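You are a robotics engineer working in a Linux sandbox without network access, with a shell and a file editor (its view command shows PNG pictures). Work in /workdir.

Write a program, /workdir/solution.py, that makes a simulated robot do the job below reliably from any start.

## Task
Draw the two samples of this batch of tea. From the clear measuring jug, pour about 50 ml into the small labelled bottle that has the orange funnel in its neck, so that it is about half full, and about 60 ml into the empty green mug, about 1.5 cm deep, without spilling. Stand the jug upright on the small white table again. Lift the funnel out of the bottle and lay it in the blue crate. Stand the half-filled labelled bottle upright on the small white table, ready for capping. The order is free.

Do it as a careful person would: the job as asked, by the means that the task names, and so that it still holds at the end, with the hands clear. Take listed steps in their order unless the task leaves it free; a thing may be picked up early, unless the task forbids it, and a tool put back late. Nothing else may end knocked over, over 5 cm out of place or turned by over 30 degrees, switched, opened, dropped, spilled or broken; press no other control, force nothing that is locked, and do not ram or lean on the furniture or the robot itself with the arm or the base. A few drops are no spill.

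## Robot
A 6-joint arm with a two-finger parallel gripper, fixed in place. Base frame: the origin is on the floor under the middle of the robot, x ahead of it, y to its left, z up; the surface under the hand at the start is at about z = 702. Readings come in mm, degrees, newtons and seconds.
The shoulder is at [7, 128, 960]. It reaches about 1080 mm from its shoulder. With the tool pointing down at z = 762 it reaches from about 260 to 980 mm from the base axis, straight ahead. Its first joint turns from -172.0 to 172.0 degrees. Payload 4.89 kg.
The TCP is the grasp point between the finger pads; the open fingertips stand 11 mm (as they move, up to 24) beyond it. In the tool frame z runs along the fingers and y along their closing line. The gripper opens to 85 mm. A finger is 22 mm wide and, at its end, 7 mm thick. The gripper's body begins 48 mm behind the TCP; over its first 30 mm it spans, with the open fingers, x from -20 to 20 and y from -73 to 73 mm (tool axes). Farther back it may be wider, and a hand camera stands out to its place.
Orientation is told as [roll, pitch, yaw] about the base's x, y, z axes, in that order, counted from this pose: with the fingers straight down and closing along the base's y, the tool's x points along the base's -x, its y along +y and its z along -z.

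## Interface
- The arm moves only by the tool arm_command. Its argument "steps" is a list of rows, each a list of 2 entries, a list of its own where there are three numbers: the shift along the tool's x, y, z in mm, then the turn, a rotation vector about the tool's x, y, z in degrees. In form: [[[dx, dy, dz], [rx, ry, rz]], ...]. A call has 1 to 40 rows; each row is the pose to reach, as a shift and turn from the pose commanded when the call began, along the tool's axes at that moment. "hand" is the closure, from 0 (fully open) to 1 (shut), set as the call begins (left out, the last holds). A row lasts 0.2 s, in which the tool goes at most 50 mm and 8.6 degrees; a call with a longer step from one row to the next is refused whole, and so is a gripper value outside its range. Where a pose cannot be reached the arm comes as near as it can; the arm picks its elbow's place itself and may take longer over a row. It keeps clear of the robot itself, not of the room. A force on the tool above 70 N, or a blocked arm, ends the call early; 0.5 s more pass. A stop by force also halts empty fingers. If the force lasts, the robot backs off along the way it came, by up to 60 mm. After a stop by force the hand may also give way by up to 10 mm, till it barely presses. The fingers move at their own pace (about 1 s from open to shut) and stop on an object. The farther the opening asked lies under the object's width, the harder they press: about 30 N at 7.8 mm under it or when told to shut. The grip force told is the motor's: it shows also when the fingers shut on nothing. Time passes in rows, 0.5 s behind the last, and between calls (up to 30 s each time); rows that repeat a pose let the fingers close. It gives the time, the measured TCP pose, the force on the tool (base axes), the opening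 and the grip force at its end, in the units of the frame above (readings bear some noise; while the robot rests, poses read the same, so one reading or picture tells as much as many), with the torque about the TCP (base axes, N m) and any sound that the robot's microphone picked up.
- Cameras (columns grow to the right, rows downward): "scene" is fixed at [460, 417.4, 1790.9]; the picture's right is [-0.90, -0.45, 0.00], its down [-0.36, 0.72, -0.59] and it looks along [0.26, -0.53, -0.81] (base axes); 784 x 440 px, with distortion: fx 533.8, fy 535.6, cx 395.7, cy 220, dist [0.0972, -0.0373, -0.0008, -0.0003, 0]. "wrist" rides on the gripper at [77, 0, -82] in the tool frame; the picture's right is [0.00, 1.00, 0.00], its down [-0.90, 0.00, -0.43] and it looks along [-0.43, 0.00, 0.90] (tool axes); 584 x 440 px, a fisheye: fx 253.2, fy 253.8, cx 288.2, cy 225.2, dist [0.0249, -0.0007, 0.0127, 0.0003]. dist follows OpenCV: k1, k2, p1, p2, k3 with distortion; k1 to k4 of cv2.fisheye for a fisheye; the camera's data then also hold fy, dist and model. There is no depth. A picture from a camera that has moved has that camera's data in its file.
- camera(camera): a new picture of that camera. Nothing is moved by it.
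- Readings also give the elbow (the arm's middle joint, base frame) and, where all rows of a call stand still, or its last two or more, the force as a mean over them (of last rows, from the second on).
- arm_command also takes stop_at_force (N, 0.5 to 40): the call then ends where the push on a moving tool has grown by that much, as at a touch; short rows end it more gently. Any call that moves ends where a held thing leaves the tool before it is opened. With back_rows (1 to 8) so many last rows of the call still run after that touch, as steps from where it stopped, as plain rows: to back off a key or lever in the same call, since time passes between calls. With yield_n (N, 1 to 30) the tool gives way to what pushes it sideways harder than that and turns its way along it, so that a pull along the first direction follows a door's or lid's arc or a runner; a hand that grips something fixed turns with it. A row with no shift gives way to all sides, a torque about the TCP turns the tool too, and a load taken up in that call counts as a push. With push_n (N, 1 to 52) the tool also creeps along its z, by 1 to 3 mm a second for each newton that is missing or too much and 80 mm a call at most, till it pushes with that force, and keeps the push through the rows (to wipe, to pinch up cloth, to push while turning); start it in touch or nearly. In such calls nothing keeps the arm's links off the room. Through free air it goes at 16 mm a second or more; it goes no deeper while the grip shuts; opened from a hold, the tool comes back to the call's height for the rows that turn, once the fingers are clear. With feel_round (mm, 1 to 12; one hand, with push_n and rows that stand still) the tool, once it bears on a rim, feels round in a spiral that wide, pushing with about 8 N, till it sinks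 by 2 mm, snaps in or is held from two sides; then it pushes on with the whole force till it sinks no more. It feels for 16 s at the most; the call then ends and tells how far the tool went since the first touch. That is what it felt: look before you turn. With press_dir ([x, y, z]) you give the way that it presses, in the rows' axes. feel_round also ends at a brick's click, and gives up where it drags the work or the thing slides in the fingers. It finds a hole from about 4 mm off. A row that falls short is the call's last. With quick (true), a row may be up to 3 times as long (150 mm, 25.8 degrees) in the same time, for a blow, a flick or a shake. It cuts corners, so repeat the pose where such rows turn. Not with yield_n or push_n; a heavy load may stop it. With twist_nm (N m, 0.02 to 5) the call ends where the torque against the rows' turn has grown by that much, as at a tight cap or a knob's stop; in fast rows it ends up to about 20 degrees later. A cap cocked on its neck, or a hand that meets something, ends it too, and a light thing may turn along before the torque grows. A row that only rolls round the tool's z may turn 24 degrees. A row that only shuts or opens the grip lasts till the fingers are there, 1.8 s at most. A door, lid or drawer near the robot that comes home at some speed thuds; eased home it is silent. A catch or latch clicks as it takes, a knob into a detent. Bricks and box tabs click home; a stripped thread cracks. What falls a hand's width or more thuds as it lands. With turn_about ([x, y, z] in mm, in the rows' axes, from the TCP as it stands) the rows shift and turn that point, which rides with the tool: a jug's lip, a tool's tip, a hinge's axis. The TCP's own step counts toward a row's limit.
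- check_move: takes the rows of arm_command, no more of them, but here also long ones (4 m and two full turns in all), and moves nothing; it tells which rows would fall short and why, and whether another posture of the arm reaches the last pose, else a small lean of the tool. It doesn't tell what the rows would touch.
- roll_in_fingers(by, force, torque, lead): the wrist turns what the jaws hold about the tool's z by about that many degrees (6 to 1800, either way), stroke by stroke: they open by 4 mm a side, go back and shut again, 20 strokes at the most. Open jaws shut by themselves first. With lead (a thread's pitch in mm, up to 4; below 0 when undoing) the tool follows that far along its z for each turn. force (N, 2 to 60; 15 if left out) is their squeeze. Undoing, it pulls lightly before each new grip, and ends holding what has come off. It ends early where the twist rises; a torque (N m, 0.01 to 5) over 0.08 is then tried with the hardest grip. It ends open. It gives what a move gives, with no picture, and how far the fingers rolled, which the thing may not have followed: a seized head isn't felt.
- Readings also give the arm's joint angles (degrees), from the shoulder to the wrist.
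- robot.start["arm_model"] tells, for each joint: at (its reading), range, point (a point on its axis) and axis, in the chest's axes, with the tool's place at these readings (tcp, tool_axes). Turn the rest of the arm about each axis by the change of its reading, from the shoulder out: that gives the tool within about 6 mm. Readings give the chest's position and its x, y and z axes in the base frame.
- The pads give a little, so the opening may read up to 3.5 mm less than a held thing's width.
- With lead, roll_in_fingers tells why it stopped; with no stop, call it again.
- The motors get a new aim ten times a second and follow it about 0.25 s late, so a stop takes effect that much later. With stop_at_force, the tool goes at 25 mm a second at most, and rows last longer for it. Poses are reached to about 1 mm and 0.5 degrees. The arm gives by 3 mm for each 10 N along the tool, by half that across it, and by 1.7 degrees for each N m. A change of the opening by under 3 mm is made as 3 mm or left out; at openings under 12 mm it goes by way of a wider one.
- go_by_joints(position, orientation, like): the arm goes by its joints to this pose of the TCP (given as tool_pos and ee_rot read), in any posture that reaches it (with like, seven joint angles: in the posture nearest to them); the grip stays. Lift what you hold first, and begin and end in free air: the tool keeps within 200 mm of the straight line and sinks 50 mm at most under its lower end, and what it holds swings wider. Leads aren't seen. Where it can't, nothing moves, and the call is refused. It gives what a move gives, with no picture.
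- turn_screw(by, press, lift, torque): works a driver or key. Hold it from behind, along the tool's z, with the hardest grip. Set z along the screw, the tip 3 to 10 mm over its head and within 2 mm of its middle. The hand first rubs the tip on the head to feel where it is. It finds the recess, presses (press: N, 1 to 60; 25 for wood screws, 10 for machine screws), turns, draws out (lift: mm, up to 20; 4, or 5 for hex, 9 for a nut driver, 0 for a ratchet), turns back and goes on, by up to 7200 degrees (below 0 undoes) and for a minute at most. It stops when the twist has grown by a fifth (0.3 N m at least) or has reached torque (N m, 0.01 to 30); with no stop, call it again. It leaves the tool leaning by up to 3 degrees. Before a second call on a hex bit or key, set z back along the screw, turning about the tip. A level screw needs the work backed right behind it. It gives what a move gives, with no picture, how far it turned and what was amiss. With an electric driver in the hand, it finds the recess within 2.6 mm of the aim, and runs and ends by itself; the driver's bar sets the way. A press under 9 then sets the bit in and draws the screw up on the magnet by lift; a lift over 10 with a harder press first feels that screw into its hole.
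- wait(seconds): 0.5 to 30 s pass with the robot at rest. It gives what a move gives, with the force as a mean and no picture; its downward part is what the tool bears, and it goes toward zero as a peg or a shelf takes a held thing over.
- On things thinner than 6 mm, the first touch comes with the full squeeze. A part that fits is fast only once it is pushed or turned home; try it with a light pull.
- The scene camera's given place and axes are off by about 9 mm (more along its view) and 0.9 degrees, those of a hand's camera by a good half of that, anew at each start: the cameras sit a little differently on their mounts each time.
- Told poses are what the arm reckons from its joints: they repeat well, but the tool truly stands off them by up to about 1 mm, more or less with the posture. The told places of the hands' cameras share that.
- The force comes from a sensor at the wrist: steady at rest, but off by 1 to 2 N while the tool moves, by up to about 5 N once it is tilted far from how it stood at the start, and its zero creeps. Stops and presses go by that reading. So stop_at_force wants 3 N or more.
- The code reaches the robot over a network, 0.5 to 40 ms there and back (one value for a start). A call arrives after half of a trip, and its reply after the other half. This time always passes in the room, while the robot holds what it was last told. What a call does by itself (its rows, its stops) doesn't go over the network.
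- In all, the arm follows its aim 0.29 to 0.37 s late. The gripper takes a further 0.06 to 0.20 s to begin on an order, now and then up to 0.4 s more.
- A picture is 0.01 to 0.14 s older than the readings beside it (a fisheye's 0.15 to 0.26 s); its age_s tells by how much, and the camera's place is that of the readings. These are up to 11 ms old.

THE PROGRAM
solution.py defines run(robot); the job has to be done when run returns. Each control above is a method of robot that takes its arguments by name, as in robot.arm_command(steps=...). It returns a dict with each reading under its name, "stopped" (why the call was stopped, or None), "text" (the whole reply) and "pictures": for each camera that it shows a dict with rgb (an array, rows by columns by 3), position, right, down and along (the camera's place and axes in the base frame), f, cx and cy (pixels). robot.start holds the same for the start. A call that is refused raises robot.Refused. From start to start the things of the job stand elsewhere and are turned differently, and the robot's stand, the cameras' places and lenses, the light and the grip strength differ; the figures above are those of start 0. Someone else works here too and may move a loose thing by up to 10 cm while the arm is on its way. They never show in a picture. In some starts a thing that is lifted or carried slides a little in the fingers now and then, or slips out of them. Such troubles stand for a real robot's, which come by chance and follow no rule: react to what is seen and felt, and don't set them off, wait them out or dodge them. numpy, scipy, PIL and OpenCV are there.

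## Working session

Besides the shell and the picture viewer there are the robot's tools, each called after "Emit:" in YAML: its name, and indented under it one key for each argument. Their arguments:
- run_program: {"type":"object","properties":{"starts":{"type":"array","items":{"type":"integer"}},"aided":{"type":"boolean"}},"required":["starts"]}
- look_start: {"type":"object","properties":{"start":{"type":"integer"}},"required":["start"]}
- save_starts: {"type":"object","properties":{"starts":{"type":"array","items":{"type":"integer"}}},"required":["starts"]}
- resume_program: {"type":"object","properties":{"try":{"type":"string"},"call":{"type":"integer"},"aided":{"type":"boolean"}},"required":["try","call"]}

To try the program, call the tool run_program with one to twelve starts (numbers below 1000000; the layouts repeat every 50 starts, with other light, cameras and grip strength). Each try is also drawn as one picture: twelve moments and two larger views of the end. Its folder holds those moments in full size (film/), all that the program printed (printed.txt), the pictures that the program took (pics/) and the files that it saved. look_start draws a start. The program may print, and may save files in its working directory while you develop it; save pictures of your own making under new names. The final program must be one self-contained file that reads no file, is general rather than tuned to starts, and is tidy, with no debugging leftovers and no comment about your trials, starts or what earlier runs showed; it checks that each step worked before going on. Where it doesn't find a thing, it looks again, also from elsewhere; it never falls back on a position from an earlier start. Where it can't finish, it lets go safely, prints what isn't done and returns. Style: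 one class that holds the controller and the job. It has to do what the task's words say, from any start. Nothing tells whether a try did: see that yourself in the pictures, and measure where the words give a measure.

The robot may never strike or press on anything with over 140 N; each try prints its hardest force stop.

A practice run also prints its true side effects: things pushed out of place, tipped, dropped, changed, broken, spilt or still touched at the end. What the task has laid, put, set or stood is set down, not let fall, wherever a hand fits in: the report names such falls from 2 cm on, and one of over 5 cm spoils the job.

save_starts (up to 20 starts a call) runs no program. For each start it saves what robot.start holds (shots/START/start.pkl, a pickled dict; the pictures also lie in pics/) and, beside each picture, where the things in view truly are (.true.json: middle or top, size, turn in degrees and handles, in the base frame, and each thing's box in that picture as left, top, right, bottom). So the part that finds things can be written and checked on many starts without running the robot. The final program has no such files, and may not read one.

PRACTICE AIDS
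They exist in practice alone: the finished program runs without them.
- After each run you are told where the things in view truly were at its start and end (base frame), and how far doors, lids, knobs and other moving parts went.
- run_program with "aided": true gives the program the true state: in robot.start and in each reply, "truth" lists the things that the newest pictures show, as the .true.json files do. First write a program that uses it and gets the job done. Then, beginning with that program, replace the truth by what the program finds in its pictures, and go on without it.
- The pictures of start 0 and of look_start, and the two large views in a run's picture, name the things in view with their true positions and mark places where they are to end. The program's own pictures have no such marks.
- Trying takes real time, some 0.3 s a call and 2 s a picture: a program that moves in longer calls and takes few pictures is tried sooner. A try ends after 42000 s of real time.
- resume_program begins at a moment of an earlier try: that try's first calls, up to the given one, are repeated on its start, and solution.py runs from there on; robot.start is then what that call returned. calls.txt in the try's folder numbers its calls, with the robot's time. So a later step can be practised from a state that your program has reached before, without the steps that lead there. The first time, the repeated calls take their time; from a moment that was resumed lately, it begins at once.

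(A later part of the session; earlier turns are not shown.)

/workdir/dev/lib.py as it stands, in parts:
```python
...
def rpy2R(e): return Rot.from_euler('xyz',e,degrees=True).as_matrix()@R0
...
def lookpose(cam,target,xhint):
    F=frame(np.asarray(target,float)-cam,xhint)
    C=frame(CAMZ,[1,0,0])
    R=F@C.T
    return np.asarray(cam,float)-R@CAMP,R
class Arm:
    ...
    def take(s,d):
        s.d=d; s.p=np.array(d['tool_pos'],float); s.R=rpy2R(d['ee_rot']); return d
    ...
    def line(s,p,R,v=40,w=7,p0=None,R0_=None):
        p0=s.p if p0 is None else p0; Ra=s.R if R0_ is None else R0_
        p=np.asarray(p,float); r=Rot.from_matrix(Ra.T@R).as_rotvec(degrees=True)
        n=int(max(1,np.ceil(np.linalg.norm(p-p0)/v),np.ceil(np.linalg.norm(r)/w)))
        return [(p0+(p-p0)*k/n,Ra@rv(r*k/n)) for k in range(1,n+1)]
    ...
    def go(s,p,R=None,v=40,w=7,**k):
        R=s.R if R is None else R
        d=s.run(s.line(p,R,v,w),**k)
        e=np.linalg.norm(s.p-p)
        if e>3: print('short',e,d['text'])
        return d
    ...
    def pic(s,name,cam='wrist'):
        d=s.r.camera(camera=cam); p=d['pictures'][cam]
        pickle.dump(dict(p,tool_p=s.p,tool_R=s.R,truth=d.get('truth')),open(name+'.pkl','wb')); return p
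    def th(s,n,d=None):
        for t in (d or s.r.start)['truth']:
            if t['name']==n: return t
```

Emit:
run_program:
  starts: [0,17]
  aided: true

```text
start 0: the program ran to its end; ended at 18 s after 17 calls; force stops 0; side effects: none; picture: runs/004_start0/film.png
truly, at the start (base frame, mm): measuring jug middle [907.0, 81.0, 1009.0], turned 10.0 degrees; labelled sample bottle middle [570.0, -100.0, 756.0], turned -90.0 degrees; tasting mug middle [439.0, 35.0, 749.0], turned 146.0 degrees; white lap table top [965.0, -100.0, 949.0], turned -90.0 degrees; small orange funnel middle [570.0, -100.0, 815.0], turned -90.0 degrees; crate top [503.0, -442.0, 714.0], turned 62.0 degrees; blue bottle cap middle [256.0, 474.0, 862.0], turned -70.0 degrees
truly, at the end (base frame, mm): measuring jug middle [907.0, 81.0, 1009.0], turned 10.0 degrees; labelled sample bottle middle [570.0, -100.0, 756.0], turned -90.0 degrees; tasting mug middle [439.0, 35.0, 749.0], turned 146.0 degrees; white lap table top [965.0, -100.0, 949.0], turned -90.0 degrees; small orange funnel middle [570.0, -100.0, 815.0], turned -90.0 degrees; crate top [503.0, -442.0, 714.0], turned 62.0 degrees; barrel plug middle [343.0, 318.0, 707.0], turned -65.0 degrees; phone side button middle [573.0, 385.0, 706.0], slid to -0.0 (shut 0.0, open 1.0); black phone middle [531.0, 406.0, 706.0], turned -64.0 degrees
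truly, parts that move: phone side button slides from 0 (shut) to 1 (open) mm: -0 at the start, -0 to -0 on the way, -0 at the end
st_torque: [-0.1, -0.07, -0.01]
gripper_width: 85.3
gripper_force: 0.0
joint angles: [-4.2, 51.3, 0.0, 4.2, 53.8, 90.1, -4.2]
elbow: [392.0, -16.9, 1225.0]
out of reach, approached as far as the arm can: row 1 (row 1: joint 3 at its end (1 is at the shoulder); short by 29.0 mm and 2.0 degrees)
joints allow a turn about the tool's z of: [180.0, -170.0]
chest position: [-0.0, -0.1, 960.0]
chest axes: [[1.0, 0.0, 0.0], [0.0, 1.0, 0.0], [0.0, 0.0, 1.0]]
clock: 18.4
tool_pos: [451.2, 35.4, 868.5]
ee_rot: [-0.3, 15.3, -0.1]
ft_force: [0.0, 0.1, 0.6]
mean force: [0.01, 0.03, 0.71]
wrist_torque: [-0.01, -0.04, 0.02]
gripper_width: 85.3
gripper_force: 0.0
joint angles: [-12.5, 5.7, 0.0, 124.9, 115.7, 93.5, -11.9]
elbow: [102.8, -1.9, 1382.9]
chest position: [-0.0, -0.1, 960.0]
chest axes: [[1.0, 0.0, 0.0], [0.0, 1.0, 0.0], [0.0, 0.0, 1.0]]
{'stopped': None, 'text': 'would fall short: row 1 (row 1: joint 2 at its end (1 is at the shoulder); short by 239.0 mm and 0.0 degrees; no clear posture reaches the last pose from here)', 'would fall short': 'row 1 (row 1: joint 2 at its end (1 is at the shoulder); short by 239.0 mm and 0.0 degrees; no clear posture reaches the last pose from here)', 'truth': [{'name': 'measuring jug', 'centre': [907.0, 81.0, 1009.0], 'size': [149.0, 98.0, 120.0], 'yaw': 10.0, 'tilt': 0, 'foot_top_z': [949.0, 1069.0], 'handles': [[839.0, 69.0, 1021.0]]}, {'name': 'labelled sample bottle', 'centre': [570.0, -100.0, 756.0], 'size': [39.0, 39.0, 108.0], 'yaw': -90.0, 'tilt': 0, 'foot_top_z': [702.0, 810.0]}, {'name': 'tasting mug', 'centre': [439.0, 35.0, 749.0], 'size': [116.0, 78.0, 95.0], 'yaw': 146.0, 'tilt': 0, 'foot_top_z': [702.0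, 797.0], 'handles': [[395.0, 65.0, 757.0]]}, {'name': 'white lap table', 'top': [965.0, -100.0, 949.0], 'size': [450.0, 260.0], 'yaw': -90.0}, {'name': 'small orange funnel', 'centre': [570.0, -100.0, 815.0], 'size': [75.0, 75.0, 74.0], 'yaw': -90.0, 'tilt': 0, 'foot_top_z': [778.0, 853.0]}, {'name': 'crate', 'top': [503.0, -442.0, 714.0], 'size': [232.0, 162.0], 'yaw': 62.0}, {'name': 'barrel plug', 'centre': [343.0, 318.0, 707.0], 'size': [36.0, 10.0, 10.0], 'yaw': -65.0, 'tilt': 0, 'foot_top_z': [702.0, 712.0]}, {'name': 'phone side button', 'centre': [573.0, 385.0, 706.0], 'moves': 'slides', 'axis': [-0.45, 0.9, 0.0], 'now': -0.0, 'shut_open': [0.0, 1.0]}, {'name': 'black phone', 'centre': [531.0, 406.0, 706.0], 'size': [74.0, 151.0, 9.0], 'yaw': -64.0, 'tilt': 0, 'foot_top_z': [702.0, 711.0]}], 'pictures': {}}

start 17: the program ran to its end; ended at 19 s after 17 calls; force stops 0; side effects: none; picture: runs/004_start17/film.png
truly, at the start (base frame, mm): measuring jug middle [874.0, 146.0, 1009.0], turned 179.0 degrees; labelled sample bottle middle [570.0, -50.0, 756.0], turned -90.0 degrees; tasting mug middle [342.0, -18.0, 749.0], turned -108.0 degrees; white lap table top [965.0, -50.0, 949.0], turned -90.0 degrees; small orange funnel middle [570.0, -50.0, 815.0], turned -90.0 degrees; crate top [515.0, -359.0, 714.0], turned 7.0 degrees
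truly, at the end (base frame, mm): measuring jug middle [874.0, 146.0, 1009.0], turned 179.0 degrees; labelled sample bottle middle [570.0, -50.0, 756.0], turned -90.0 degrees; tasting mug middle [342.0, -18.0, 749.0], turned -108.0 degrees; white lap table top [965.0, -50.0, 949.0], turned -90.0 degrees; small orange funnel middle [570.0, -50.0, 815.0], turned -90.0 degrees; crate top [515.0, -359.0, 714.0], turned 7.0 degrees; bottle crate middle [515.0, -359.0, 745.0], turned 7.0 degrees; barrel plug middle [344.0, 368.0, 707.0], turned -65.0 degrees
8 clock: 4.4
tool_pos: [804.9, 141.6, 1203.1]
ee_rot: [0.0, 2.0, 0.0]
ft_force: [0.0, 0.4, -0.4]
wrist_torque: [-0.03, -0.01, 0.0]
gripper_width: 85.2
gripper_force: 0.1
joint angles: [0.6, 51.6, 0.0, 3.4, 53.1, 90.0, 0.6]
elbow: [393.0, 10.1, 1223.9]
out of reach, approached as far as the arm can: row 1 (row 1: joint 3 at its end (1 is at the shoulder); short by 33.0 mm and 2.0 degrees)
joints allow a turn about the tool's z of: [170.0, -170.0]
chest position: [-0.0, -0.0, 959.9]
chest axes: [[1.0, 0.0, 0.0], [0.0, 1.0, 0.0], [0.0, 0.0, 1.0]]
clock: 18.6
tool_pos: [354.1, -17.1, 869.9]
ee_rot: [0.0, 15.4, 0.2]
ft_force: [0.2, -0.2, 0.2]
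mean force: [0.09, -0.22, 0.38]
wrist_torque: [0.09, 0.01, -0.01]
gripper_width: 85.2
gripper_force: 0.1
joint angles: [-24.6, -8.6, 0.0, 138.7, 116.0, 96.4, -24.0]
elbow: [4.9, 32.9, 1380.2]
chest position: [-0.0, -0.0, 959.9]
chest axes: [[1.0, 0.0, 0.0], [0.0, 1.0, 0.0], [0.0, 0.0, 1.0]]
{'stopped': None, 'text': "would fall short: row 1 (row 1: the arm would meet the robot's body; short by 635.0 mm and 0.0 degrees; no clear posture reaches the last pose from here)", 'would fall short': "row 1 (row 1: the arm would meet the robot's body; short by 635.0 mm and 0.0 degrees; no clear posture reaches the last pose from here)", 'truth': [{'name': 'measuring jug', 'centre': [874.0, 146.0, 1009.0], 'size': [149.0, 98.0, 120.0], 'yaw': 179.0, 'tilt': 0, 'foot_top_z': [949.0, 1069.0], 'handles': [[943.0, 145.0, 1021.0]]}, {'name': 'labelled sample bottle', 'centre': [570.0, -50.0, 756.0], 'size': [39.0, 39.0, 108.0], 'yaw': -90.0, 'tilt': 0, 'foot_top_z': [702.0, 810.0]}, {'name': 'tasting mug', 'centre': [342.0, -18.0, 749.0], 'size': [116.0, 78.0, 95.0], 'yaw': -108.0, 'tilt': 0, 'foot_top_z': [702.0, 797.0], 'handles': [[325.0, -69.0, 757.0]]}, {'name': 'white lap table', 'top': [965.0, -50.0, 949.0], 'size': [450.0, 260.0], 'yaw': -90.0}, {'name': 'small orange funnel', 'centre': [570.0, -50.0, 815.0], 'size': [75.0, 75.0, 74.0], 'yaw': -90.0, 'tilt': 0, 'foot_top_z': [778.0, 853.0]}, {'name': 'crate', 'top': [515.0, -359.0, 714.0], 'size': [232.0, 162.0], 'yaw': 7.0}, {'name': 'bottle crate', 'centre': [515.0, -359.0, 745.0], 'size': [270.0, 200.0, 85.0], 'yaw': 7.0, 'tilt': 0, 'foot_top_z': [702.0, 787.0], 'handles': [[386.0, -374.0, 772.0], [644.0, -344.0, 772.0]]}, {'name': 'barrel plug', 'centre': [344.0, 368.0, 707.0], 'size': [36.0, 10.0, 10.0], 'yaw': -65.0, 'tilt':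 0, 'foot_top_z': [702.0, 712.0]}], 'pictures': {}}
```

```bash
cd /workdir; ls runs/004_start0 runs/004_start0/pics; head -c 3500 runs/004_start0/printed.txt | tail -c 2300; cat runs/004_start0/calls.txt | cut -c1-150 | head -8; cat > dev/show.py <<'E'
import sys,pickle,cv2,numpy as np
# show.py out scale cols crop(x0,y0,x1,y1|-) files
out=sys.argv[1]; sc=float(sys.argv[2]); cols=int(sys.argv[3]); crop=sys.argv[4]
ims=[]
for f in sys.argv[5:]:
    im=pickle.load(open(f,'rb'))['rgb'][:,:,::-1].copy() if f.endswith('pkl') else cv2.imread(f)
    if crop!='-':
        x0,y0,x1,y1=map(int,crop.split(',')); im=im[y0:y1,x0:x1]
    im=cv2.resize(im,None,fx=sc,fy=sc,interpolation=cv2.INTER_CUBIC)
    cv2.putText(im,'/'.join(f.split('/')[-3:])[-28:],(3,14),0,0.45,(0,255,255),1); ims.append(im)
h=max(i.shape[0] for i in ims); w=max(i.shape[1] for i in ims)
ims=[cv2.copyMakeBorder(i,0,h-i.shape[0],0,w-i.shape[1],0) for i in ims]
while len(ims)%cols: ims.append(ims[0]*0)
cv2.imwrite(out,np.vstack([np.hstack(ims[i:i+cols]) for i in range(0,len(ims),cols)]))
E
D=runs/004_start0; python3 dev/show.py pics/a.png 1.3 2 - $D/top.pkl $D/top2.pkl $D/side.pkl $D/side2.pkl
```

```text
runs/004_start0:
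calls.txt
film
film.png
fun.pkl
mug.pkl
pics
printed.txt
side.pkl
side2.pkl
solution.py
top.pkl
top2.pkl

runs/004_start0/pics:
000_scene.json
000_scene.png
000_wrist.json
000_wrist.png
003_wrist.json
003_wrist.png
005_wrist.json
005_wrist.png
009_wrist.json
009_wrist.png
011_wrist.json
011_wrist.png
015_wrist.json
015_wrist.png
017_wrist.json
017_wrist.png
_gt__', '__hash__', '__init__', '__init_subclass__', '__le__', '__lt__', '__module__', '__ne__', '__new__', '__reduce__', '__reduce_ex__', '__repr__', '__setattr__', '__sizeof__', '__static_attributes__', '__str__', '__subclasshook__', '__weakref__', '_answer', '_n', 'start']
clock: 2.2
tool_pos: [600.7, 80.4, 1200.0]
ee_rot: [0.1, 0.0, 0.0]
ft_force: [-0.2, 0.3, 0.5]
wrist_torque: [-0.05, -0.04, -0.01]
gripper_width: 85.3
gripper_force: 0.1
joint angles: [-5.8, 5.7, 0.0, 75.6, 81.3, 89.9, -5.8]
elbow: [103.2, 3.1, 1382.9]
joints allow a turn about the tool's z of: [180.0, -170.0]
chest position: [-0.0, -0.1, 960.0]
chest axes: [[1.0, -0.0001, 0.0], [0.0001, 1.0, 0.0], [0.0, 0.0, 1.0]]
{'stopped': None, 'clock': 2.2, 'tool_pos': [600.7, 80.4, 1200.0], 'ee_rot': [0.1, 0.0, 0.0], 'ft_force': [-0.2, 0.3, 0.5], 'wrist_torque': [-0.05, -0.04, -0.01], 'gripper_width': 85.3, 'gripper_force': 0.1, 'joint angles': [-5.8, 5.7, 0.0, 75.6, 81.3, 89.9, -5.8], 'elbow': [103.2, 3.1, 1382.9], "joints allow a turn about the tool's z of": [180.0, -170.0], 'chest position': [-0.0, -0.1, 960.0], 'chest axes': [[1.0, -0.0001, 0.0], [0.0001, 1.0, 0.0], [0.0, 0.0, 1.0]], 'truth': [{'name': 'measuring jug', 'centre': [907.0, 81.0, 1009.0], 'size': [149.0, 98.0, 120.0], 'yaw': 10.0, 'tilt': 0, 'foot_top_z': [949.0, 1069.0], 'handles': [[839.0, 69.0, 1021.0]]}, {'name': 'labelled sample bottle', 'centre': [570.0, -100.0, 756.0], 'size': [39.0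, 39.0, 108.0], 'yaw': -90.0, 'tilt': 0, 'foot_top_z': [702.0, 810.0]}, {'name': 'tasting mug', 'centre': [439.0, 35.0, 749.0], 'size': [116.0, 78.0, 95.0], 'yaw': 146.0, 'tilt': 0, 'foot_top_z': [702.0, 797.0], 'handles': [[395.0, 65.0, 757.0]]}, {'name': 'white lap table', 'top': [965.0, -100.0, 949.0], 'size': [450.0, 260.0], 'yaw': -90.0}, {'name': 'small orange funnel', 'centre': [570.0, -100.0, 815.0], 'size': [75.0, 75.0, 74.0], 'yaw': -90.0, 'tilt': 0, 'foot_top_z': [778.0, 853.0]}, {'name': 'crate', 'top': [503.0, -442.0, 714.0], 'size': [232.0, 162.0], 'yaw': 62.0}, {'name': 'open tea bottle', 'centre': [892.0, -5.0, 1003.0], 'size': [39.0, 39.0, 108.0], 'yaw': -20.0, 'tilt': 0, 'foot_top_z': [949.0, 1057.0]}, {'name': 'open tea bottle', 'centre': [890.0, -105.0, 1003.0], 'size': [39.0, 39.0, 108.0], 'yaw': 50.0, 'tilt': 0, 'foot_top_z': 1 2.2 s arm_command
2 4.1 s arm_command
3 4.1 s camera
4 4.9 s arm_command
5 4.9 s camera
6 6.8 s arm_command
7 8.4 s arm_command
8 8.4 s camera
```

View /workdir/pics/a.png

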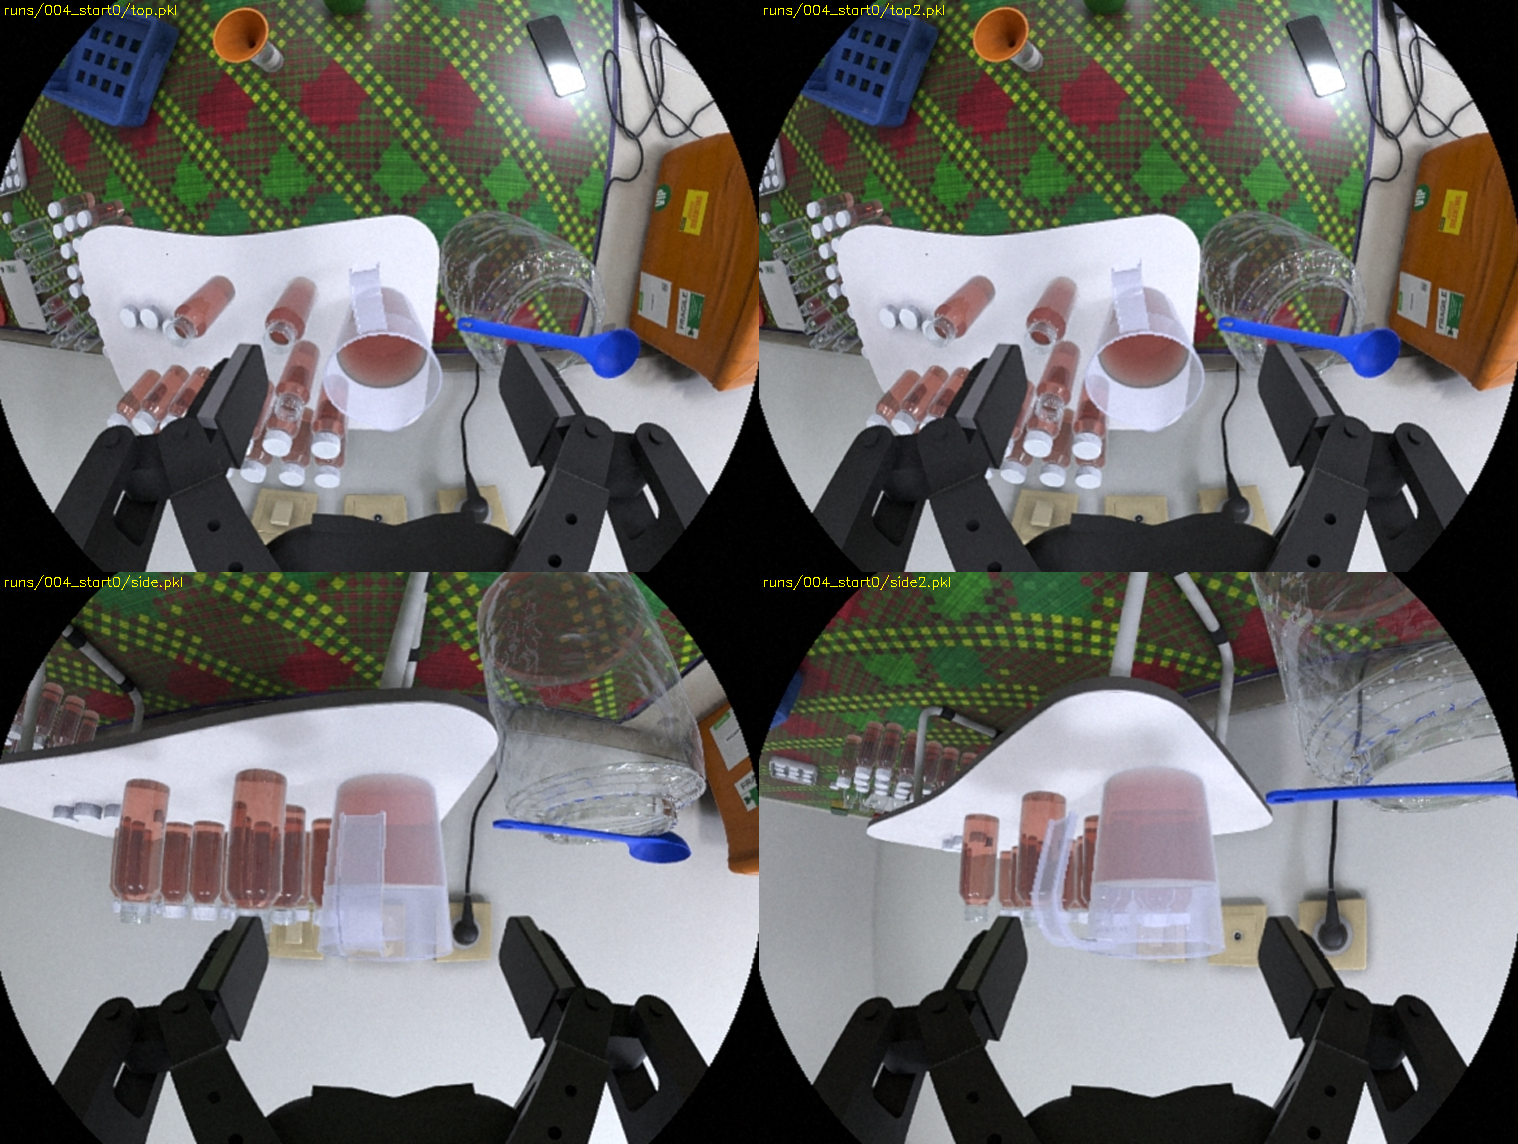

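```bash
cd /workdir; D=runs/004_start0; E=runs/004_start17; python3 dev/show.py pics/a.png 3 3 200,135,370,335 $D/side.pkl $D/side2.pkl $D/top.pkl $E/side.pkl $E/side2.pkl $E/top.pkl;  python3 dev/show.py pics/b.png 1.3 2 - $D/fun.pkl $D/mug.pkl
```

```text
(no output)
```

View /workdir/pics/a.png

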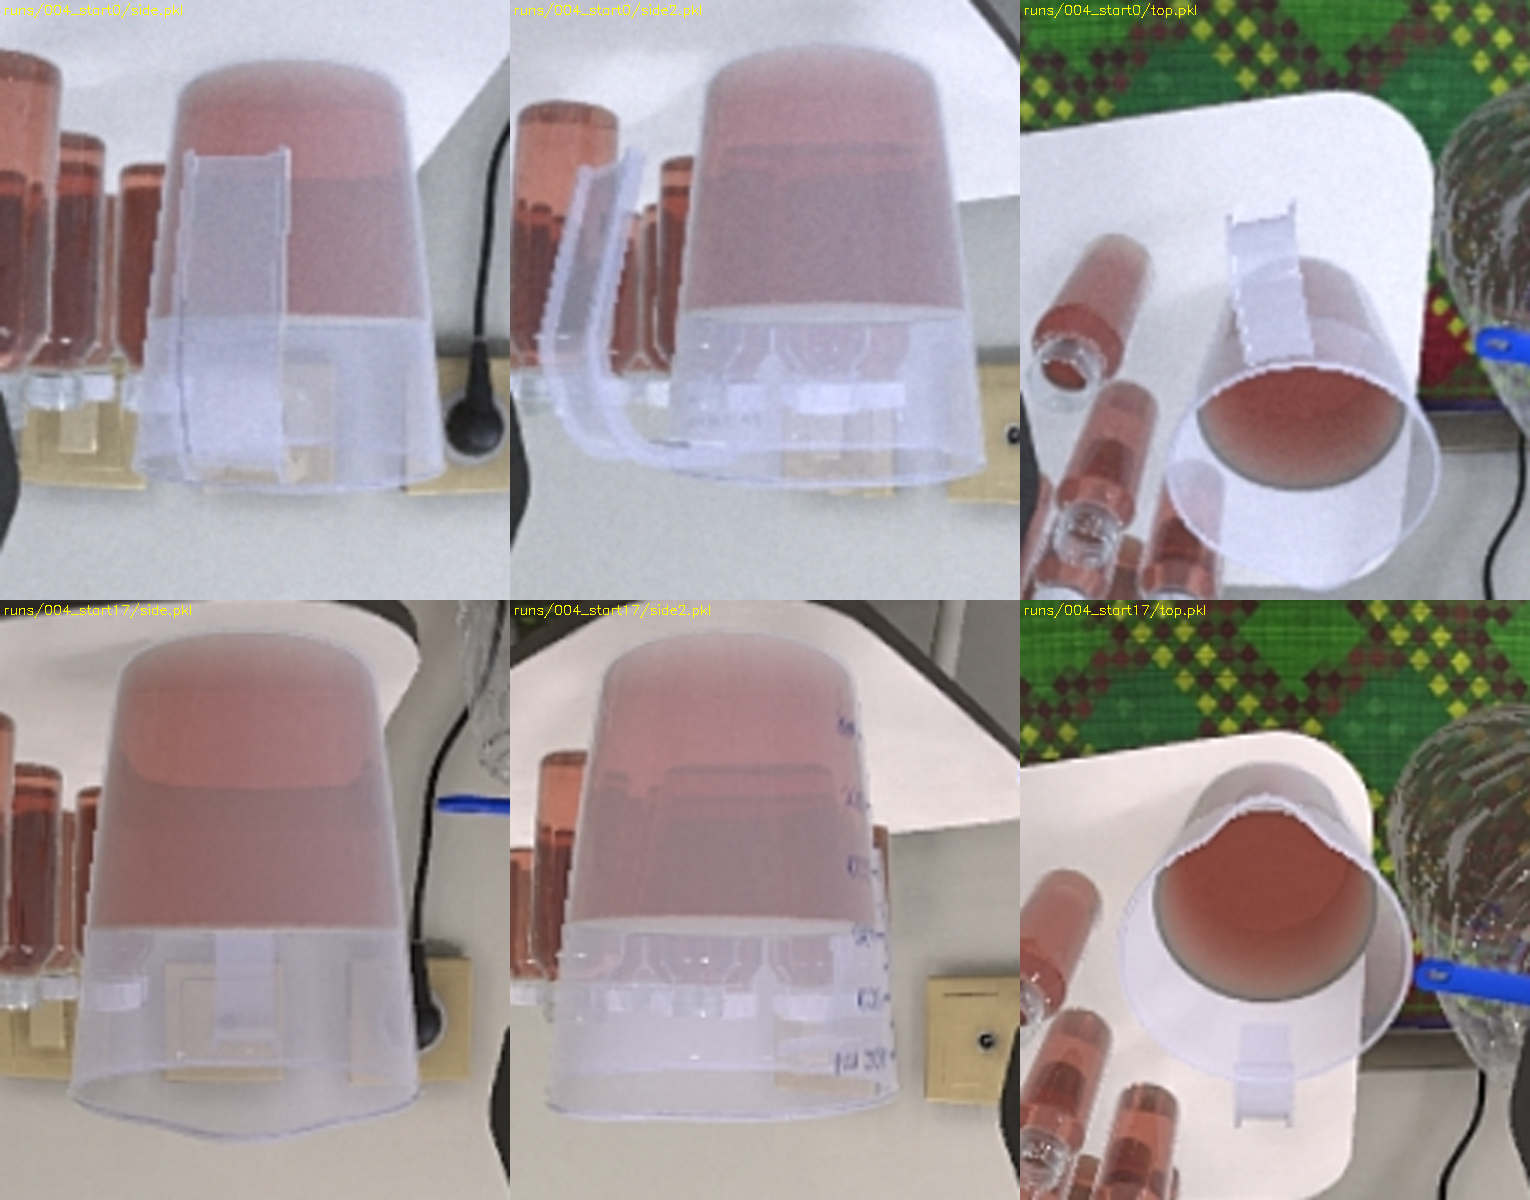

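View /workdir/pics/b.png

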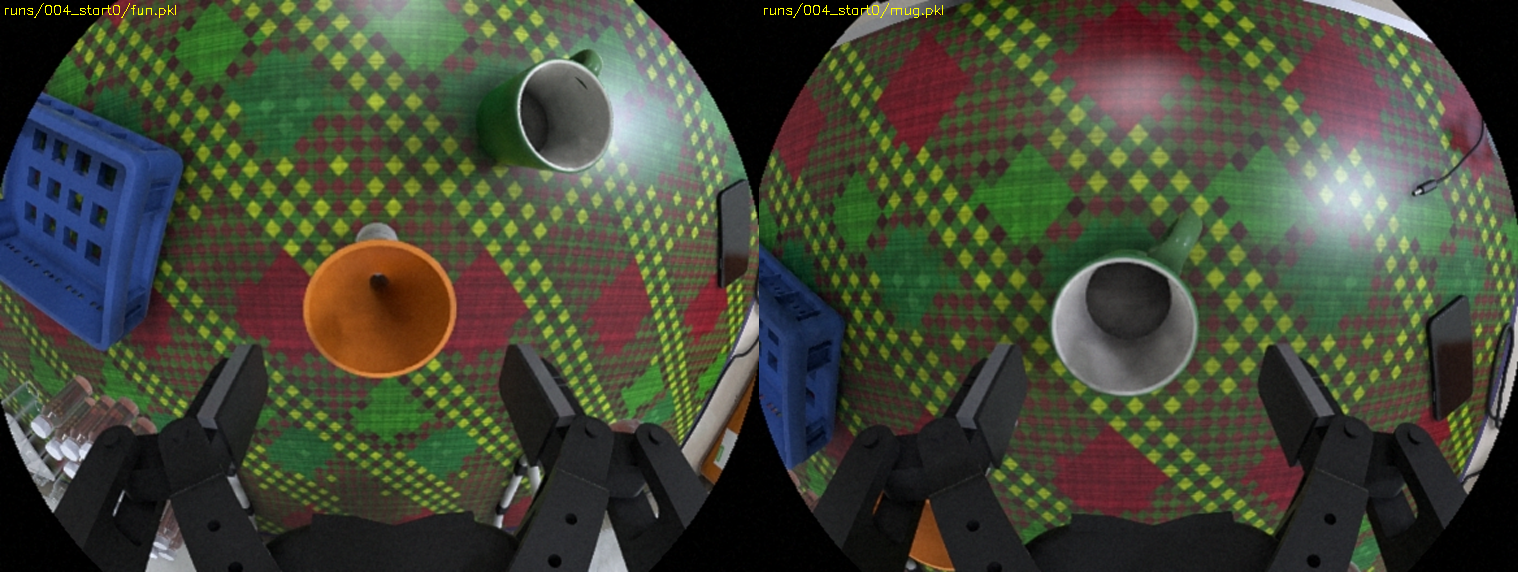

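```bash
cd /workdir; cat > dev/cam.py <<'E'
import numpy as np, cv2, pickle
class Cam:
    def __init__(s,p):
        s.rgb=p['rgb']; s.o=np.array(p['position'],float)
        M=np.column_stack([p['right'],p['down'],p['along']]); u,_,v=np.linalg.svd(M); s.R=u@v
        s.f=np.array([p['f'],p['fy']]); s.c=np.array([p['cx'],p['cy']]); s.k=np.array(p['dist'],float); s.fish=p['model']=='fisheye'
        s.K=np.array([[s.f[0],0,s.c[0]],[0,s.f[1],s.c[1]],[0,0,1]]); s.p=p
    def proj(s,P):
        q=(np.asarray(P,float)-s.o)@s.R; k=s.k
        if s.fish:
            r=np.hypot(q[...,0],q[...,1])+1e-9; t=np.arctan2(r,q[...,2]); t2=t*t
            td=t*(1+t2*(k[0]+t2*(k[1]+t2*(k[2]+t2*k[3]))))
            return q[...,:2]*(td/r)[...,None]*s.f+s.c
        x=q[...,0]/q[...,2]; y=q[...,1]/q[...,2]; r2=x*x+y*y; g=1+r2*(k[0]+r2*(k[1]+r2*k[4]))
        return np.stack([x*g+2*k[2]*x*y+k[3]*(r2+2*x*x),y*g+k[2]*(r2+2*y*y)+2*k[3]*x*y],-1)*s.f+s.c
    def ray(s,uv):
        uv=np.asarray(uv,float).reshape(-1,1,2)
        n=(cv2.fisheye.undistortPoints(uv,s.K,s.k) if s.fish else cv2.undistortPoints(uv,s.K,s.k)).reshape(-1,2)
        d=np.column_stack([n,np.ones(len(n))])@s.R.T
        return d/np.linalg.norm(d,axis=1)[:,None]
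    def onz(s,uv,z):
        d=s.ray(uv); return s.o+d*((z-s.o[2])/d[:,2])[:,None]
    def plane(s,o,ex,ey,xr,yr,res):
        X,Y=np.meshgrid(np.arange(xr[0],xr[1],res),np.arange(yr[0],yr[1],res))
        uv=s.proj(np.array(o)+X[...,None]*np.array(ex)+Y[...,None]*np.array(ey)).astype(np.float32)
        return cv2.remap(s.rgb,uv[...,0],uv[...,1],cv2.INTER_CUBIC)
def load(f): return Cam(pickle.load(open(f,'rb')))
E
cat > dev/e2.py <<'E'
def run(robot):
    a=Arm(robot)
    j=a.th('measuring jug'); J=np.array(j['centre'])
    def w(tag,t=2):
        d=a.take(robot.wait(seconds=t)); print(tag,d['clock'],d['mean force'],d['ft_force'],d['wrist_torque'],d['ee_rot'])
    P=np.array([500,0,1050.])
    a.go(P,rpy2R([0,-45,0]))
    for i in range(4): w('still',0.5)
    for i in range(4): w('still',2)
    for i in range(5): w('still',10)
    for i in range(4):
        a.go(P+[30,0,-50],rpy2R([0,0,0])); w('down')
        a.go(P,rpy2R([0,-45,0])); w('back')
    for k in range(-40,11,10):
        a.go(P,rpy2R([0,k,0])); w('p%d'%k)
    # side views of the jug
    a.go(np.array([620,J[1],1150.]),rpy2R([0,-30,0]))
    for i,(dx,dy,z) in enumerate([(-200,0,1065),(-200,-35,1010),(-150,130,1065),(-110,190,1150)]):
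        p,R=lookpose(np.array([J[0]+dx,J[1]+dy,z]),J+[0,0,20],[0,0,-1]); 
        if i<3: a.go(p,R); a.pic('s%d'%i)
    a.go(np.array([620,J[1],1150.]),rpy2R([0,-30,0]))
    f=np.array(a.th('small orange funnel')['centre'])
    a.go(np.array([480,f[1],1000.]),rpy2R([0,-50,0]))
    p,R=lookpose(f+[-170,0,10],f+[0,0,-30],[0,0,-1]); a.go(p,R); a.pic('bot')
E
cat dev/lib.py dev/e2.py > solution.py
```

```text
(no output)
```

Emit:
run_program:
  starts: [4,5]
  aided: true

```text
start 4: the program ran to its end; ended at 140 s after 53 calls; force stops 0; side effects: none; picture: runs/005_start4/film.png
truly, at the start (base frame, mm): measuring jug middle [907.0, 181.0, 1009.0], turned 10.0 degrees; labelled sample bottle middle [570.0, 0.0, 756.0], turned -90.0 degrees; tasting mug middle [534.0, 163.0, 749.0], turned 46.0 degrees; white lap table top [965.0, 0.0, 949.0], turned -90.0 degrees; small orange funnel middle [570.0, 0.0, 815.0], turned -90.0 degrees; crate top [450.0, -351.0, 714.0], turned -74.0 degrees
truly, at the end (base frame, mm): measuring jug middle [907.0, 181.0, 1009.0], turned 10.0 degrees; labelled sample bottle middle [570.0, 0.0, 756.0], turned -90.0 degrees; tasting mug middle [534.0, 163.0, 749.0], turned 46.0 degrees; white lap table top [965.0, 0.0, 949.0], turned -90.0 degrees; small orange funnel middle [570.0, 0.0, 815.0], turned -90.0 degrees; crate top [450.0, -351.0, 714.0], turned -74.0 degrees; open tea bottle middle [890.0, -5.0, 1003.0], turned 50.0 degrees; bottle crate middle [450.0, -351.0, 745.0], turned -74.0 degrees; open tea bottle middle [892.0, 95.0, 1003.0], turned -20.0 degrees
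.7, 0.0]
still 11.2 [0.37, 0.58, -0.57] [0.5, 0.8, -0.7] [-0.03, -0.04, -0.01] [0.0, -44.7, 0.0]
still 13.7 [0.34, 0.55, -0.59] [0.4, 0.6, -0.3] [-0.02, -0.01, 0.01] [0.0, -44.7, 0.0]
still 16.2 [0.32, 0.56, -0.56] [0.5, 0.5, -0.3] [-0.01, 0.01, 0.01] [0.0, -44.7, 0.0]
still 26.7 [0.35, 0.54, -0.57] [0.4, 0.6, -0.4] [-0.03, -0.03, -0.01] [0.0, -44.7, 0.0]
still 37.2 [0.36, 0.52, -0.6] [0.6, 0.2, -0.8] [0.02, -0.05, 0.05] [0.0, -44.7, 0.0]
still 47.7 [0.3, 0.52, -0.56] [0.3, 0.4, -0.4] [-0.01, -0.04, 0.02] [0.0, -44.7, 0.0]
still 58.2 [0.27, 0.53, -0.51] [0.5, 0.6, -0.4] [-0.03, -0.01, 0.0] [0.0, -44.7, 0.0]
still 68.7 [0.3, 0.55, -0.54] [0.5, 0.5, -0.6] [-0.02, -0.04, 0.01] [0.0, -44.7, 0.0]
down 73.3 [-0.36, 0.03, -0.42] [-0.5, 0.2, -0.7] [-0.02, -0.06, -0.01] [0.0, -0.2, -0.1]
back 77.9 [0.23, 1.02, -1.13] [0.1, 0.9, -1.0] [-0.05, -0.15, -0.05] [0.1, -45.2, 0.1]
down 82.5 [-0.48, 0.03, -0.13] [-0.7, -0.1, 0.0] [0.02, -0.09, 0.02] [0.1, 0.1, -0.1]
back 87.1 [0.65, 0.98, -1.2] [0.9, 0.7, -1.0] [-0.02, -0.04, -0.04] [0.0, -45.0, 0.0]
down 91.7 [-0.23, 0.14, 0.2] [-0.2, 0.1, 0.2] [-0.04, -0.04, 0.01] [-0.3, -0.1, 0.0]
back 96.3 [0.75, 0.87, -1.19] [0.8, 0.7, -0.9] [-0.02, -0.06, -0.04] [0.2, -44.8, -0.3]
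down 100.9 [-0.33, 0.03, -0.21] [-0.4, 0.1, -0.3] [-0.02, -0.09, 0.03] [-0.3, 0.0, 0.1]
back 105.5 [0.48, 0.89, -1.05] [0.6, 1.2, -1.1] [-0.09, -0.1, -0.08] [0.3, -45.0, -0.1]
p-40 108.9 [0.43, 0.63, -0.83] [0.6, 0.4, -0.8] [0.0, -0.03, 0.0] [0.3, -40.2, -0.1]
p-30 112.5 [-0.17, 0.55, -1.1] [0.1, 0.4, -1.4] [-0.03, -0.12, 0.01] [-0.1, -29.8, 0.2]
p-20 116.1 [-0.2, 0.48, -1.07] [-0.2, 0.2, -1.0] [-0.01, -0.08, 0.01] [-0.1, -20.1, -0.2]
p-10 119.7 [-0.04, -0.3, -0.54] [0.2, -0.3, -0.6] [0.05, -0.01, 0.03] [-0.2, -10.0, 0.3]
p0 123.2 [0.03, -0.19, -0.44] [0.1, 0.0, -0.3] [-0.01, -0.01, -0.02] [0.2, 0.1, -0.3]
p10 126.8 [-0.21, -0.15, 0.19] [-0.5, -0.1, 0.0] [0.0, -0.06, -0.01] [0.1, 10.0, 0.1]
short 119.94357615053478 clock: 139.6
tool_pos: [488.8, -0.9, 951.0]
ee_rot: [-0.1, -50.2, 0.1]
ft_force: [0.5, 1.3, -0.4]
wrist_torque: [-0.08, -0.02, -0.08]
gripper_width: 85.2
gripper_force: 0.1
joint angles: [-33.6, -6.9, 0.0, 159.1, 197.1, 64.9, -23.1]
elbow: [20.9, 34.2, 1382.0]
out of reach, approached as far as the arm can: row 2 (row 2: the arm would meet the robot's body; short by 17.0 mm and 0.0 degrees)
joints allow a turn about the tool's z of: [190.0, -150.0]
chest position: [-0.0, -0.0, 960.1]
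chest axes: [[1.0, 0.0, 0.0], [0.0, 1.0, 0.0], [0.0, 0.0, 1.0]]

start 5: the program ran to its end; ended at 139 s after 53 calls; force stops 0; side effects: none; picture: runs/005_start5/film.png
truly, at the start (base frame, mm): measuring jug middle [879.0, 186.0, 1009.0], turned 180.0 degrees; labelled sample bottle middle [570.0, 0.0, 756.0], turned -90.0 degrees; tasting mug middle [406.0, 217.0, 749.0], turned -74.0 degrees; white lap table top [965.0, 0.0, 949.0], turned -90.0 degrees; small orange funnel middle [570.0, 0.0, 815.0], turned -90.0 degrees; crate top [584.0, -262.0, 714.0], turned 19.0 degrees
truly, at the end (base frame, mm): measuring jug middle [879.0, 186.0, 1009.0], turned 180.0 degrees; labelled sample bottle middle [570.0, 0.0, 756.0], turned -90.0 degrees; tasting mug middle [406.0, 217.0, 749.0], turned -74.0 degrees; white lap table top [965.0, 0.0, 949.0], turned -90.0 degrees; small orange funnel middle [570.0, 0.0, 815.0], turned -90.0 degrees; crate top [584.0, -262.0, 714.0], turned 19.0 degrees; bottle crate middle [584.0, -262.0, 745.0], turned 19.0 degrees; open tea bottle middle [890.0, -5.0, 1003.0], turned 50.0 degrees; open tea bottle middle [892.0, 95.0, 1003.0], turned -20.0 degrees
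still 11.2 [1.93, -2.61, -3.92] [1.7, -2.6, -4.0] [0.27, -0.28, 0.27] [-0.1, -45.1, 0.1]
still 13.7 [1.93, -2.64, -3.92] [2.0, -2.7, -3.9] [0.27, -0.23, 0.28] [-0.1, -45.1, 0.1]
still 16.2 [1.96, -2.62, -3.93] [1.9, -2.6, -4.0] [0.27, -0.26, 0.27] [-0.1, -45.1, 0.1]
still 26.7 [1.94, -2.54, -3.98] [2.0, -2.3, -3.8] [0.24, -0.23, 0.25] [-0.1, -45.1, 0.1]
still 37.2 [1.9, -2.44, -3.97] [1.9, -2.6, -3.9] [0.27, -0.26, 0.27] [-0.1, -45.1, 0.1]
still 47.7 [1.9, -2.46, -3.87] [1.8, -2.2, -3.8] [0.23, -0.26, 0.23] [-0.1, -45.1, 0.1]
still 58.2 [1.92, -2.43, -3.87] [2.0, -2.4, -3.9] [0.24, -0.24, 0.25] [-0.1, -45.1, 0.1]
still 68.7 [1.95, -2.45, -3.92] [1.7, -2.5, -3.9] [0.26, -0.27, 0.26] [-0.1, -45.1, 0.1]
down 73.3 [0.41, 0.02, -0.48] [0.2, 0.2, -0.4] [-0.02, 0.03, -0.01] [0.2, -0.1, -0.1]
back 77.9 [1.85, -2.37, -4.11] [1.7, -2.5, -4.3] [0.26, -0.32, 0.25] [-0.4, -44.7, 0.6]
down 82.5 [-0.05, 0.41, -0.39] [-0.3, 0.2, -0.3] [-0.02, -0.02, 0.0] [0.1, -0.1, 0.0]
back 87.0 [2.07, -2.42, -4.09] [2.1, -2.4, -4.0] [0.25, -0.24, 0.23] [0.0, -44.9, -0.3]
down 91.6 [0.23, -0.04, -0.57] [0.0, 0.1, -0.8] [-0.02, 0.02, -0.01] [0.0, -0.2, 0.1]
back 96.2 [2.22, -2.45, -4.2] [2.4, -2.5, -4.2] [0.27, -0.23, 0.25] [0.1, -44.8, 0.0]
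down 100.8 [-0.03, 0.08, -0.58] [0.0, -0.1, -0.8] [0.01, 0.01, 0.01] [0.1, -0.3, 0.0]
back 105.3 [1.85, -2.65, -4.44] [1.8, -2.7, -4.4] [0.27, -0.31, 0.29] [-0.1, -44.8, -0.1]
p-40 108.7 [1.9, -2.41, -3.53] [1.9, -2.4, -3.6] [0.26, -0.17, 0.23] [0.2, -39.9, 0.2]
p-30 112.3 [1.33, -1.98, -2.76] [1.3, -1.9, -3.0] [0.23, -0.1, 0.15] [-0.1, -30.1, -0.1]
p-20 115.8 [1.13, -1.58, -1.8] [1.0, -1.6, -1.6] [0.21, 0.06, 0.08] [-0.2, -20.0, -0.1]
p-10 119.4 [0.81, -0.62, -1.36] [0.9, -0.6, -1.3] [0.09, 0.09, 0.0] [0.1, -10.1, -0.2]
p0 123.0 [-0.09, 0.22, -0.69] [-0.3, 0.3, -0.7] [-0.03, -0.03, -0.02] [0.0, 0.2, 0.3]
p10 126.6 [-0.45, 0.73, 0.08] [-0.4, 0.7, 0.3] [-0.08, -0.04, 0.0] [0.1, 9.9, 0.0]
short 120.80413666908201 clock: 139.1
tool_pos: [488.9, -0.3, 951.9]
ee_rot: [-0.4, -50.2, 0.2]
ft_force: [2.1, -2.6, -4.2]
wrist_torque: [0.24, -0.32, 0.3]
gripper_width: 85.1
gripper_force: 0.1
joint angles: [-33.2, -7.0, 0.0, 159.0, 197.2, 65.3, -22.8]
elbow: [20.0, 34.0, 1382.0]
out of reach, approached as far as the arm can: row 2 (row 2: the arm would meet the robot's body; short by 17.0 mm and 0.0 degrees)
joints allow a turn about the tool's z of: [190.0, -150.0]
chest position: [0.1, 0.2, 960.1]
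chest axes: [[1.0, 0.0, 0.0], [0.0, 1.0, 0.0], [0.0, 0.0, 1.0]]
```

```bash
cd /workdir; cat > dev/g1.py <<'E'
import sys; sys.path.insert(0,'dev')
from cam import *
ims=[]
for run,J,yaw in (('005_start4',[907,181],10),('005_start5',[879,186],180)):
  u=np.array([np.cos(np.radians(yaw)),np.sin(np.radians(yaw)),0]); 
  C=np.array([*J,949.])+u*18.5
  for n in ('s0','s1','s2'):
    c=load(f'runs/{run}/{n}.pkl'); d=C-c.o; d[2]=0; print(c.o,np.linalg.norm(d)); d/=np.linalg.norm(d); ex=np.array([d[1],-d[0],0])
    im=c.plane(C,ex,[0,0,-1],(-85,85),(-140,20),1/3)[:,:,::-1].copy()
    for z in range(0,130,20): cv2.line(im,(0,(140-z)*3),(20,(140-z)*3),(0,0,0)); cv2.putText(im,str(z),(20,(140-z)*3+4),0,.4,(0,0,0))
    for x in range(-80,90,20): cv2.line(im,((x+85)*3,0),((x+85)*3,20),(0,0,0)); cv2.putText(im,str(x),((x+85)*3-8,32),0,.4,(0,0,0))
    ims.append(im)
cv2.imwrite('pics/a.png',np.vstack([np.hstack(ims[:3]),np.hstack(ims[3:])]))
E
python3 dev/g1.py
```

```text
[ 708.4  181.7 1065.4] 216.83350027816908
[ 708.6  146.4 1009.9] 219.8944090930036
[ 757.6  310.2 1065.1] 209.68777396067202
[ 679.7  185.2 1065.4] 180.80176990284133
[ 679.9  152.2 1010.5] 183.73567971409366
[ 729.8  315.8 1065. ] 184.20241583649226
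```

View /workdir/pics/a.png

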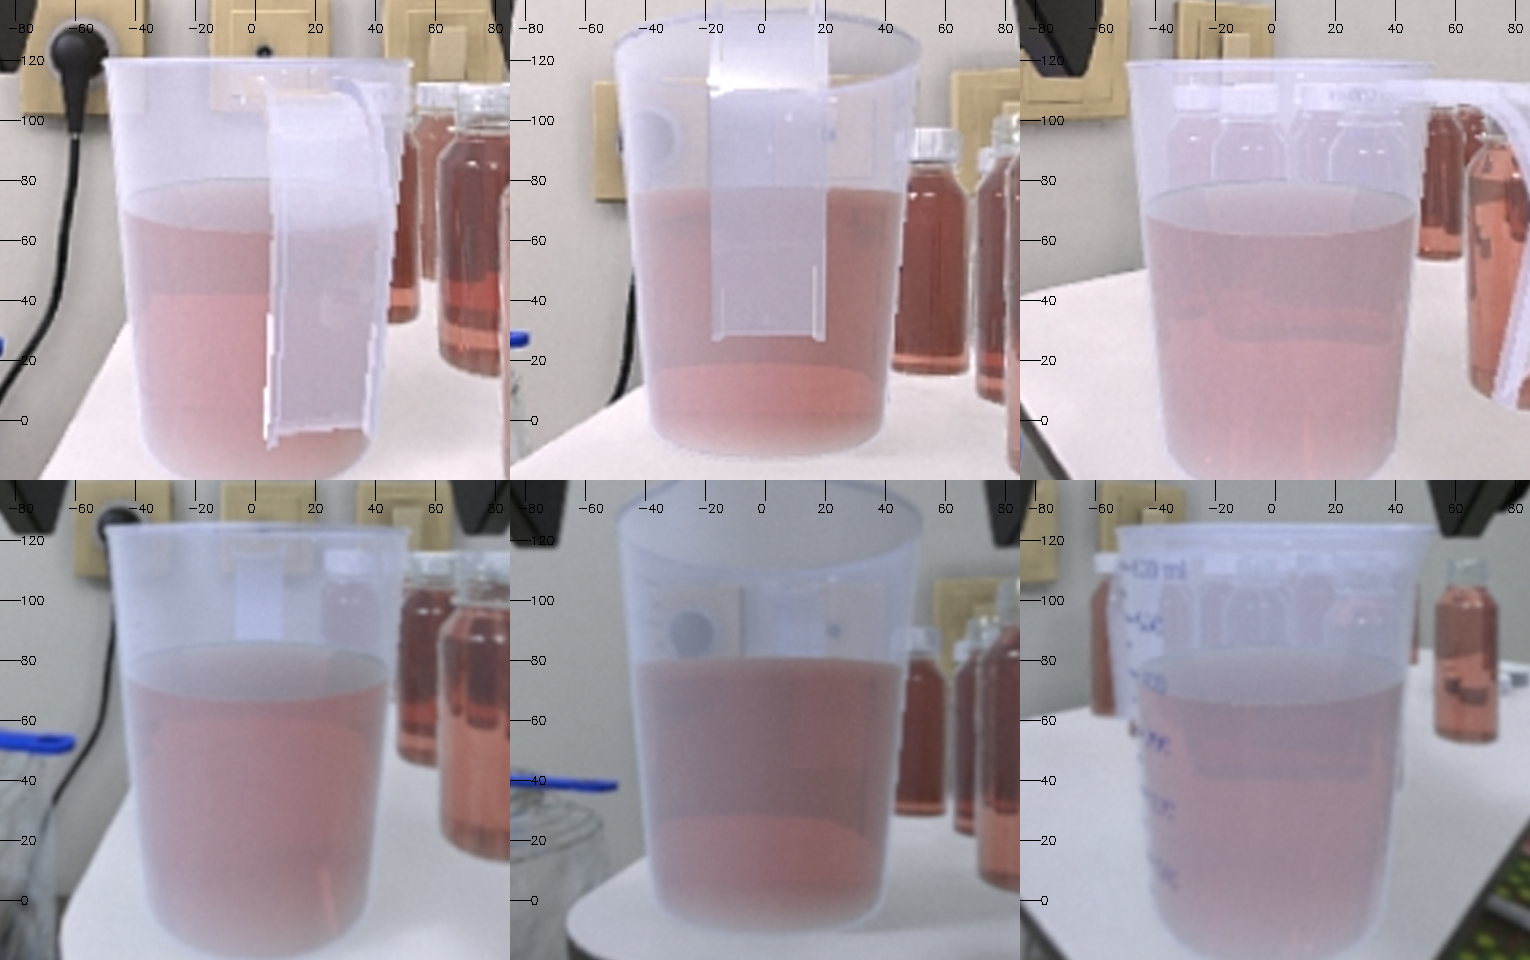

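```bash
cd /workdir; cat > dev/g2.py <<'E'
import sys; sys.path.insert(0,'dev')
from cam import *
ims=[]
for f,J,yaw in (('005_start4/s2',[907,181],10),('004_start0/side2',[907,81],10)):
    u=np.array([np.cos(np.radians(yaw)),np.sin(np.radians(yaw)),0]); v=np.array([-u[1],u[0],0])
    C=np.array([*J,949.])+u*18.5
    c=load(f'runs/{f}.pkl')
    im=c.plane(C+v*11.5,-u,[0,0,-1],(20,130),(-135,-5),1/6)[:,:,::-1].copy()
    for z in range(10,130,10): cv2.line(im,(0,(135-z)*6),(700,(135-z)*6),(90,90,90)); cv2.putText(im,str(z),(5,(135-z)*6-2),0,.4,(0,0,0))
    for x in range(30,130,10): cv2.line(im,((x-20)*6,0),((x-20)*6,800),(90,90,90)); cv2.putText(im,str(x),((x-20)*6+2,12),0,.4,(0,0,0))
    ims.append(im)
cv2.imwrite('pics/a.png',np.hstack(ims))
E
python3 dev/g2.py; python3 - <<'E'
import pickle,numpy as np
for s in (0,1,8):
    m=pickle.load(open(f'/workdir/shots/{s}/start.pkl','rb'))['arm_model']; print(m['range'],m['point'][:2])
E
```

```text
[[-170.0, 170.0], [-95.0, 112.0], [0.0, 0.0], [2.0, 164.0], [-66.0, 273.0], [-170.0, 170.0], [-175.0, 175.0]] [[60.0, 0.0, 0.0], [7.3, 127.5, 0.0]]
[[-170.0, 170.0], [-95.0, 112.0], [0.0, 0.0], [2.0, 164.0], [-66.0, 273.0], [-170.0, 170.0], [-175.0, 175.0]] [[60.0, 0.0, 0.0], [150.6, 104.1, 0.0]]
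[[-170.0, 170.0], [-95.0, 112.0], [0.0, 0.0], [2.0, 164.0], [-66.0, 273.0], [-170.0, 170.0], [-175.0, 175.0]] [[60.0, 0.0, 0.0], [140.3, 112.2, 0.0]]
```

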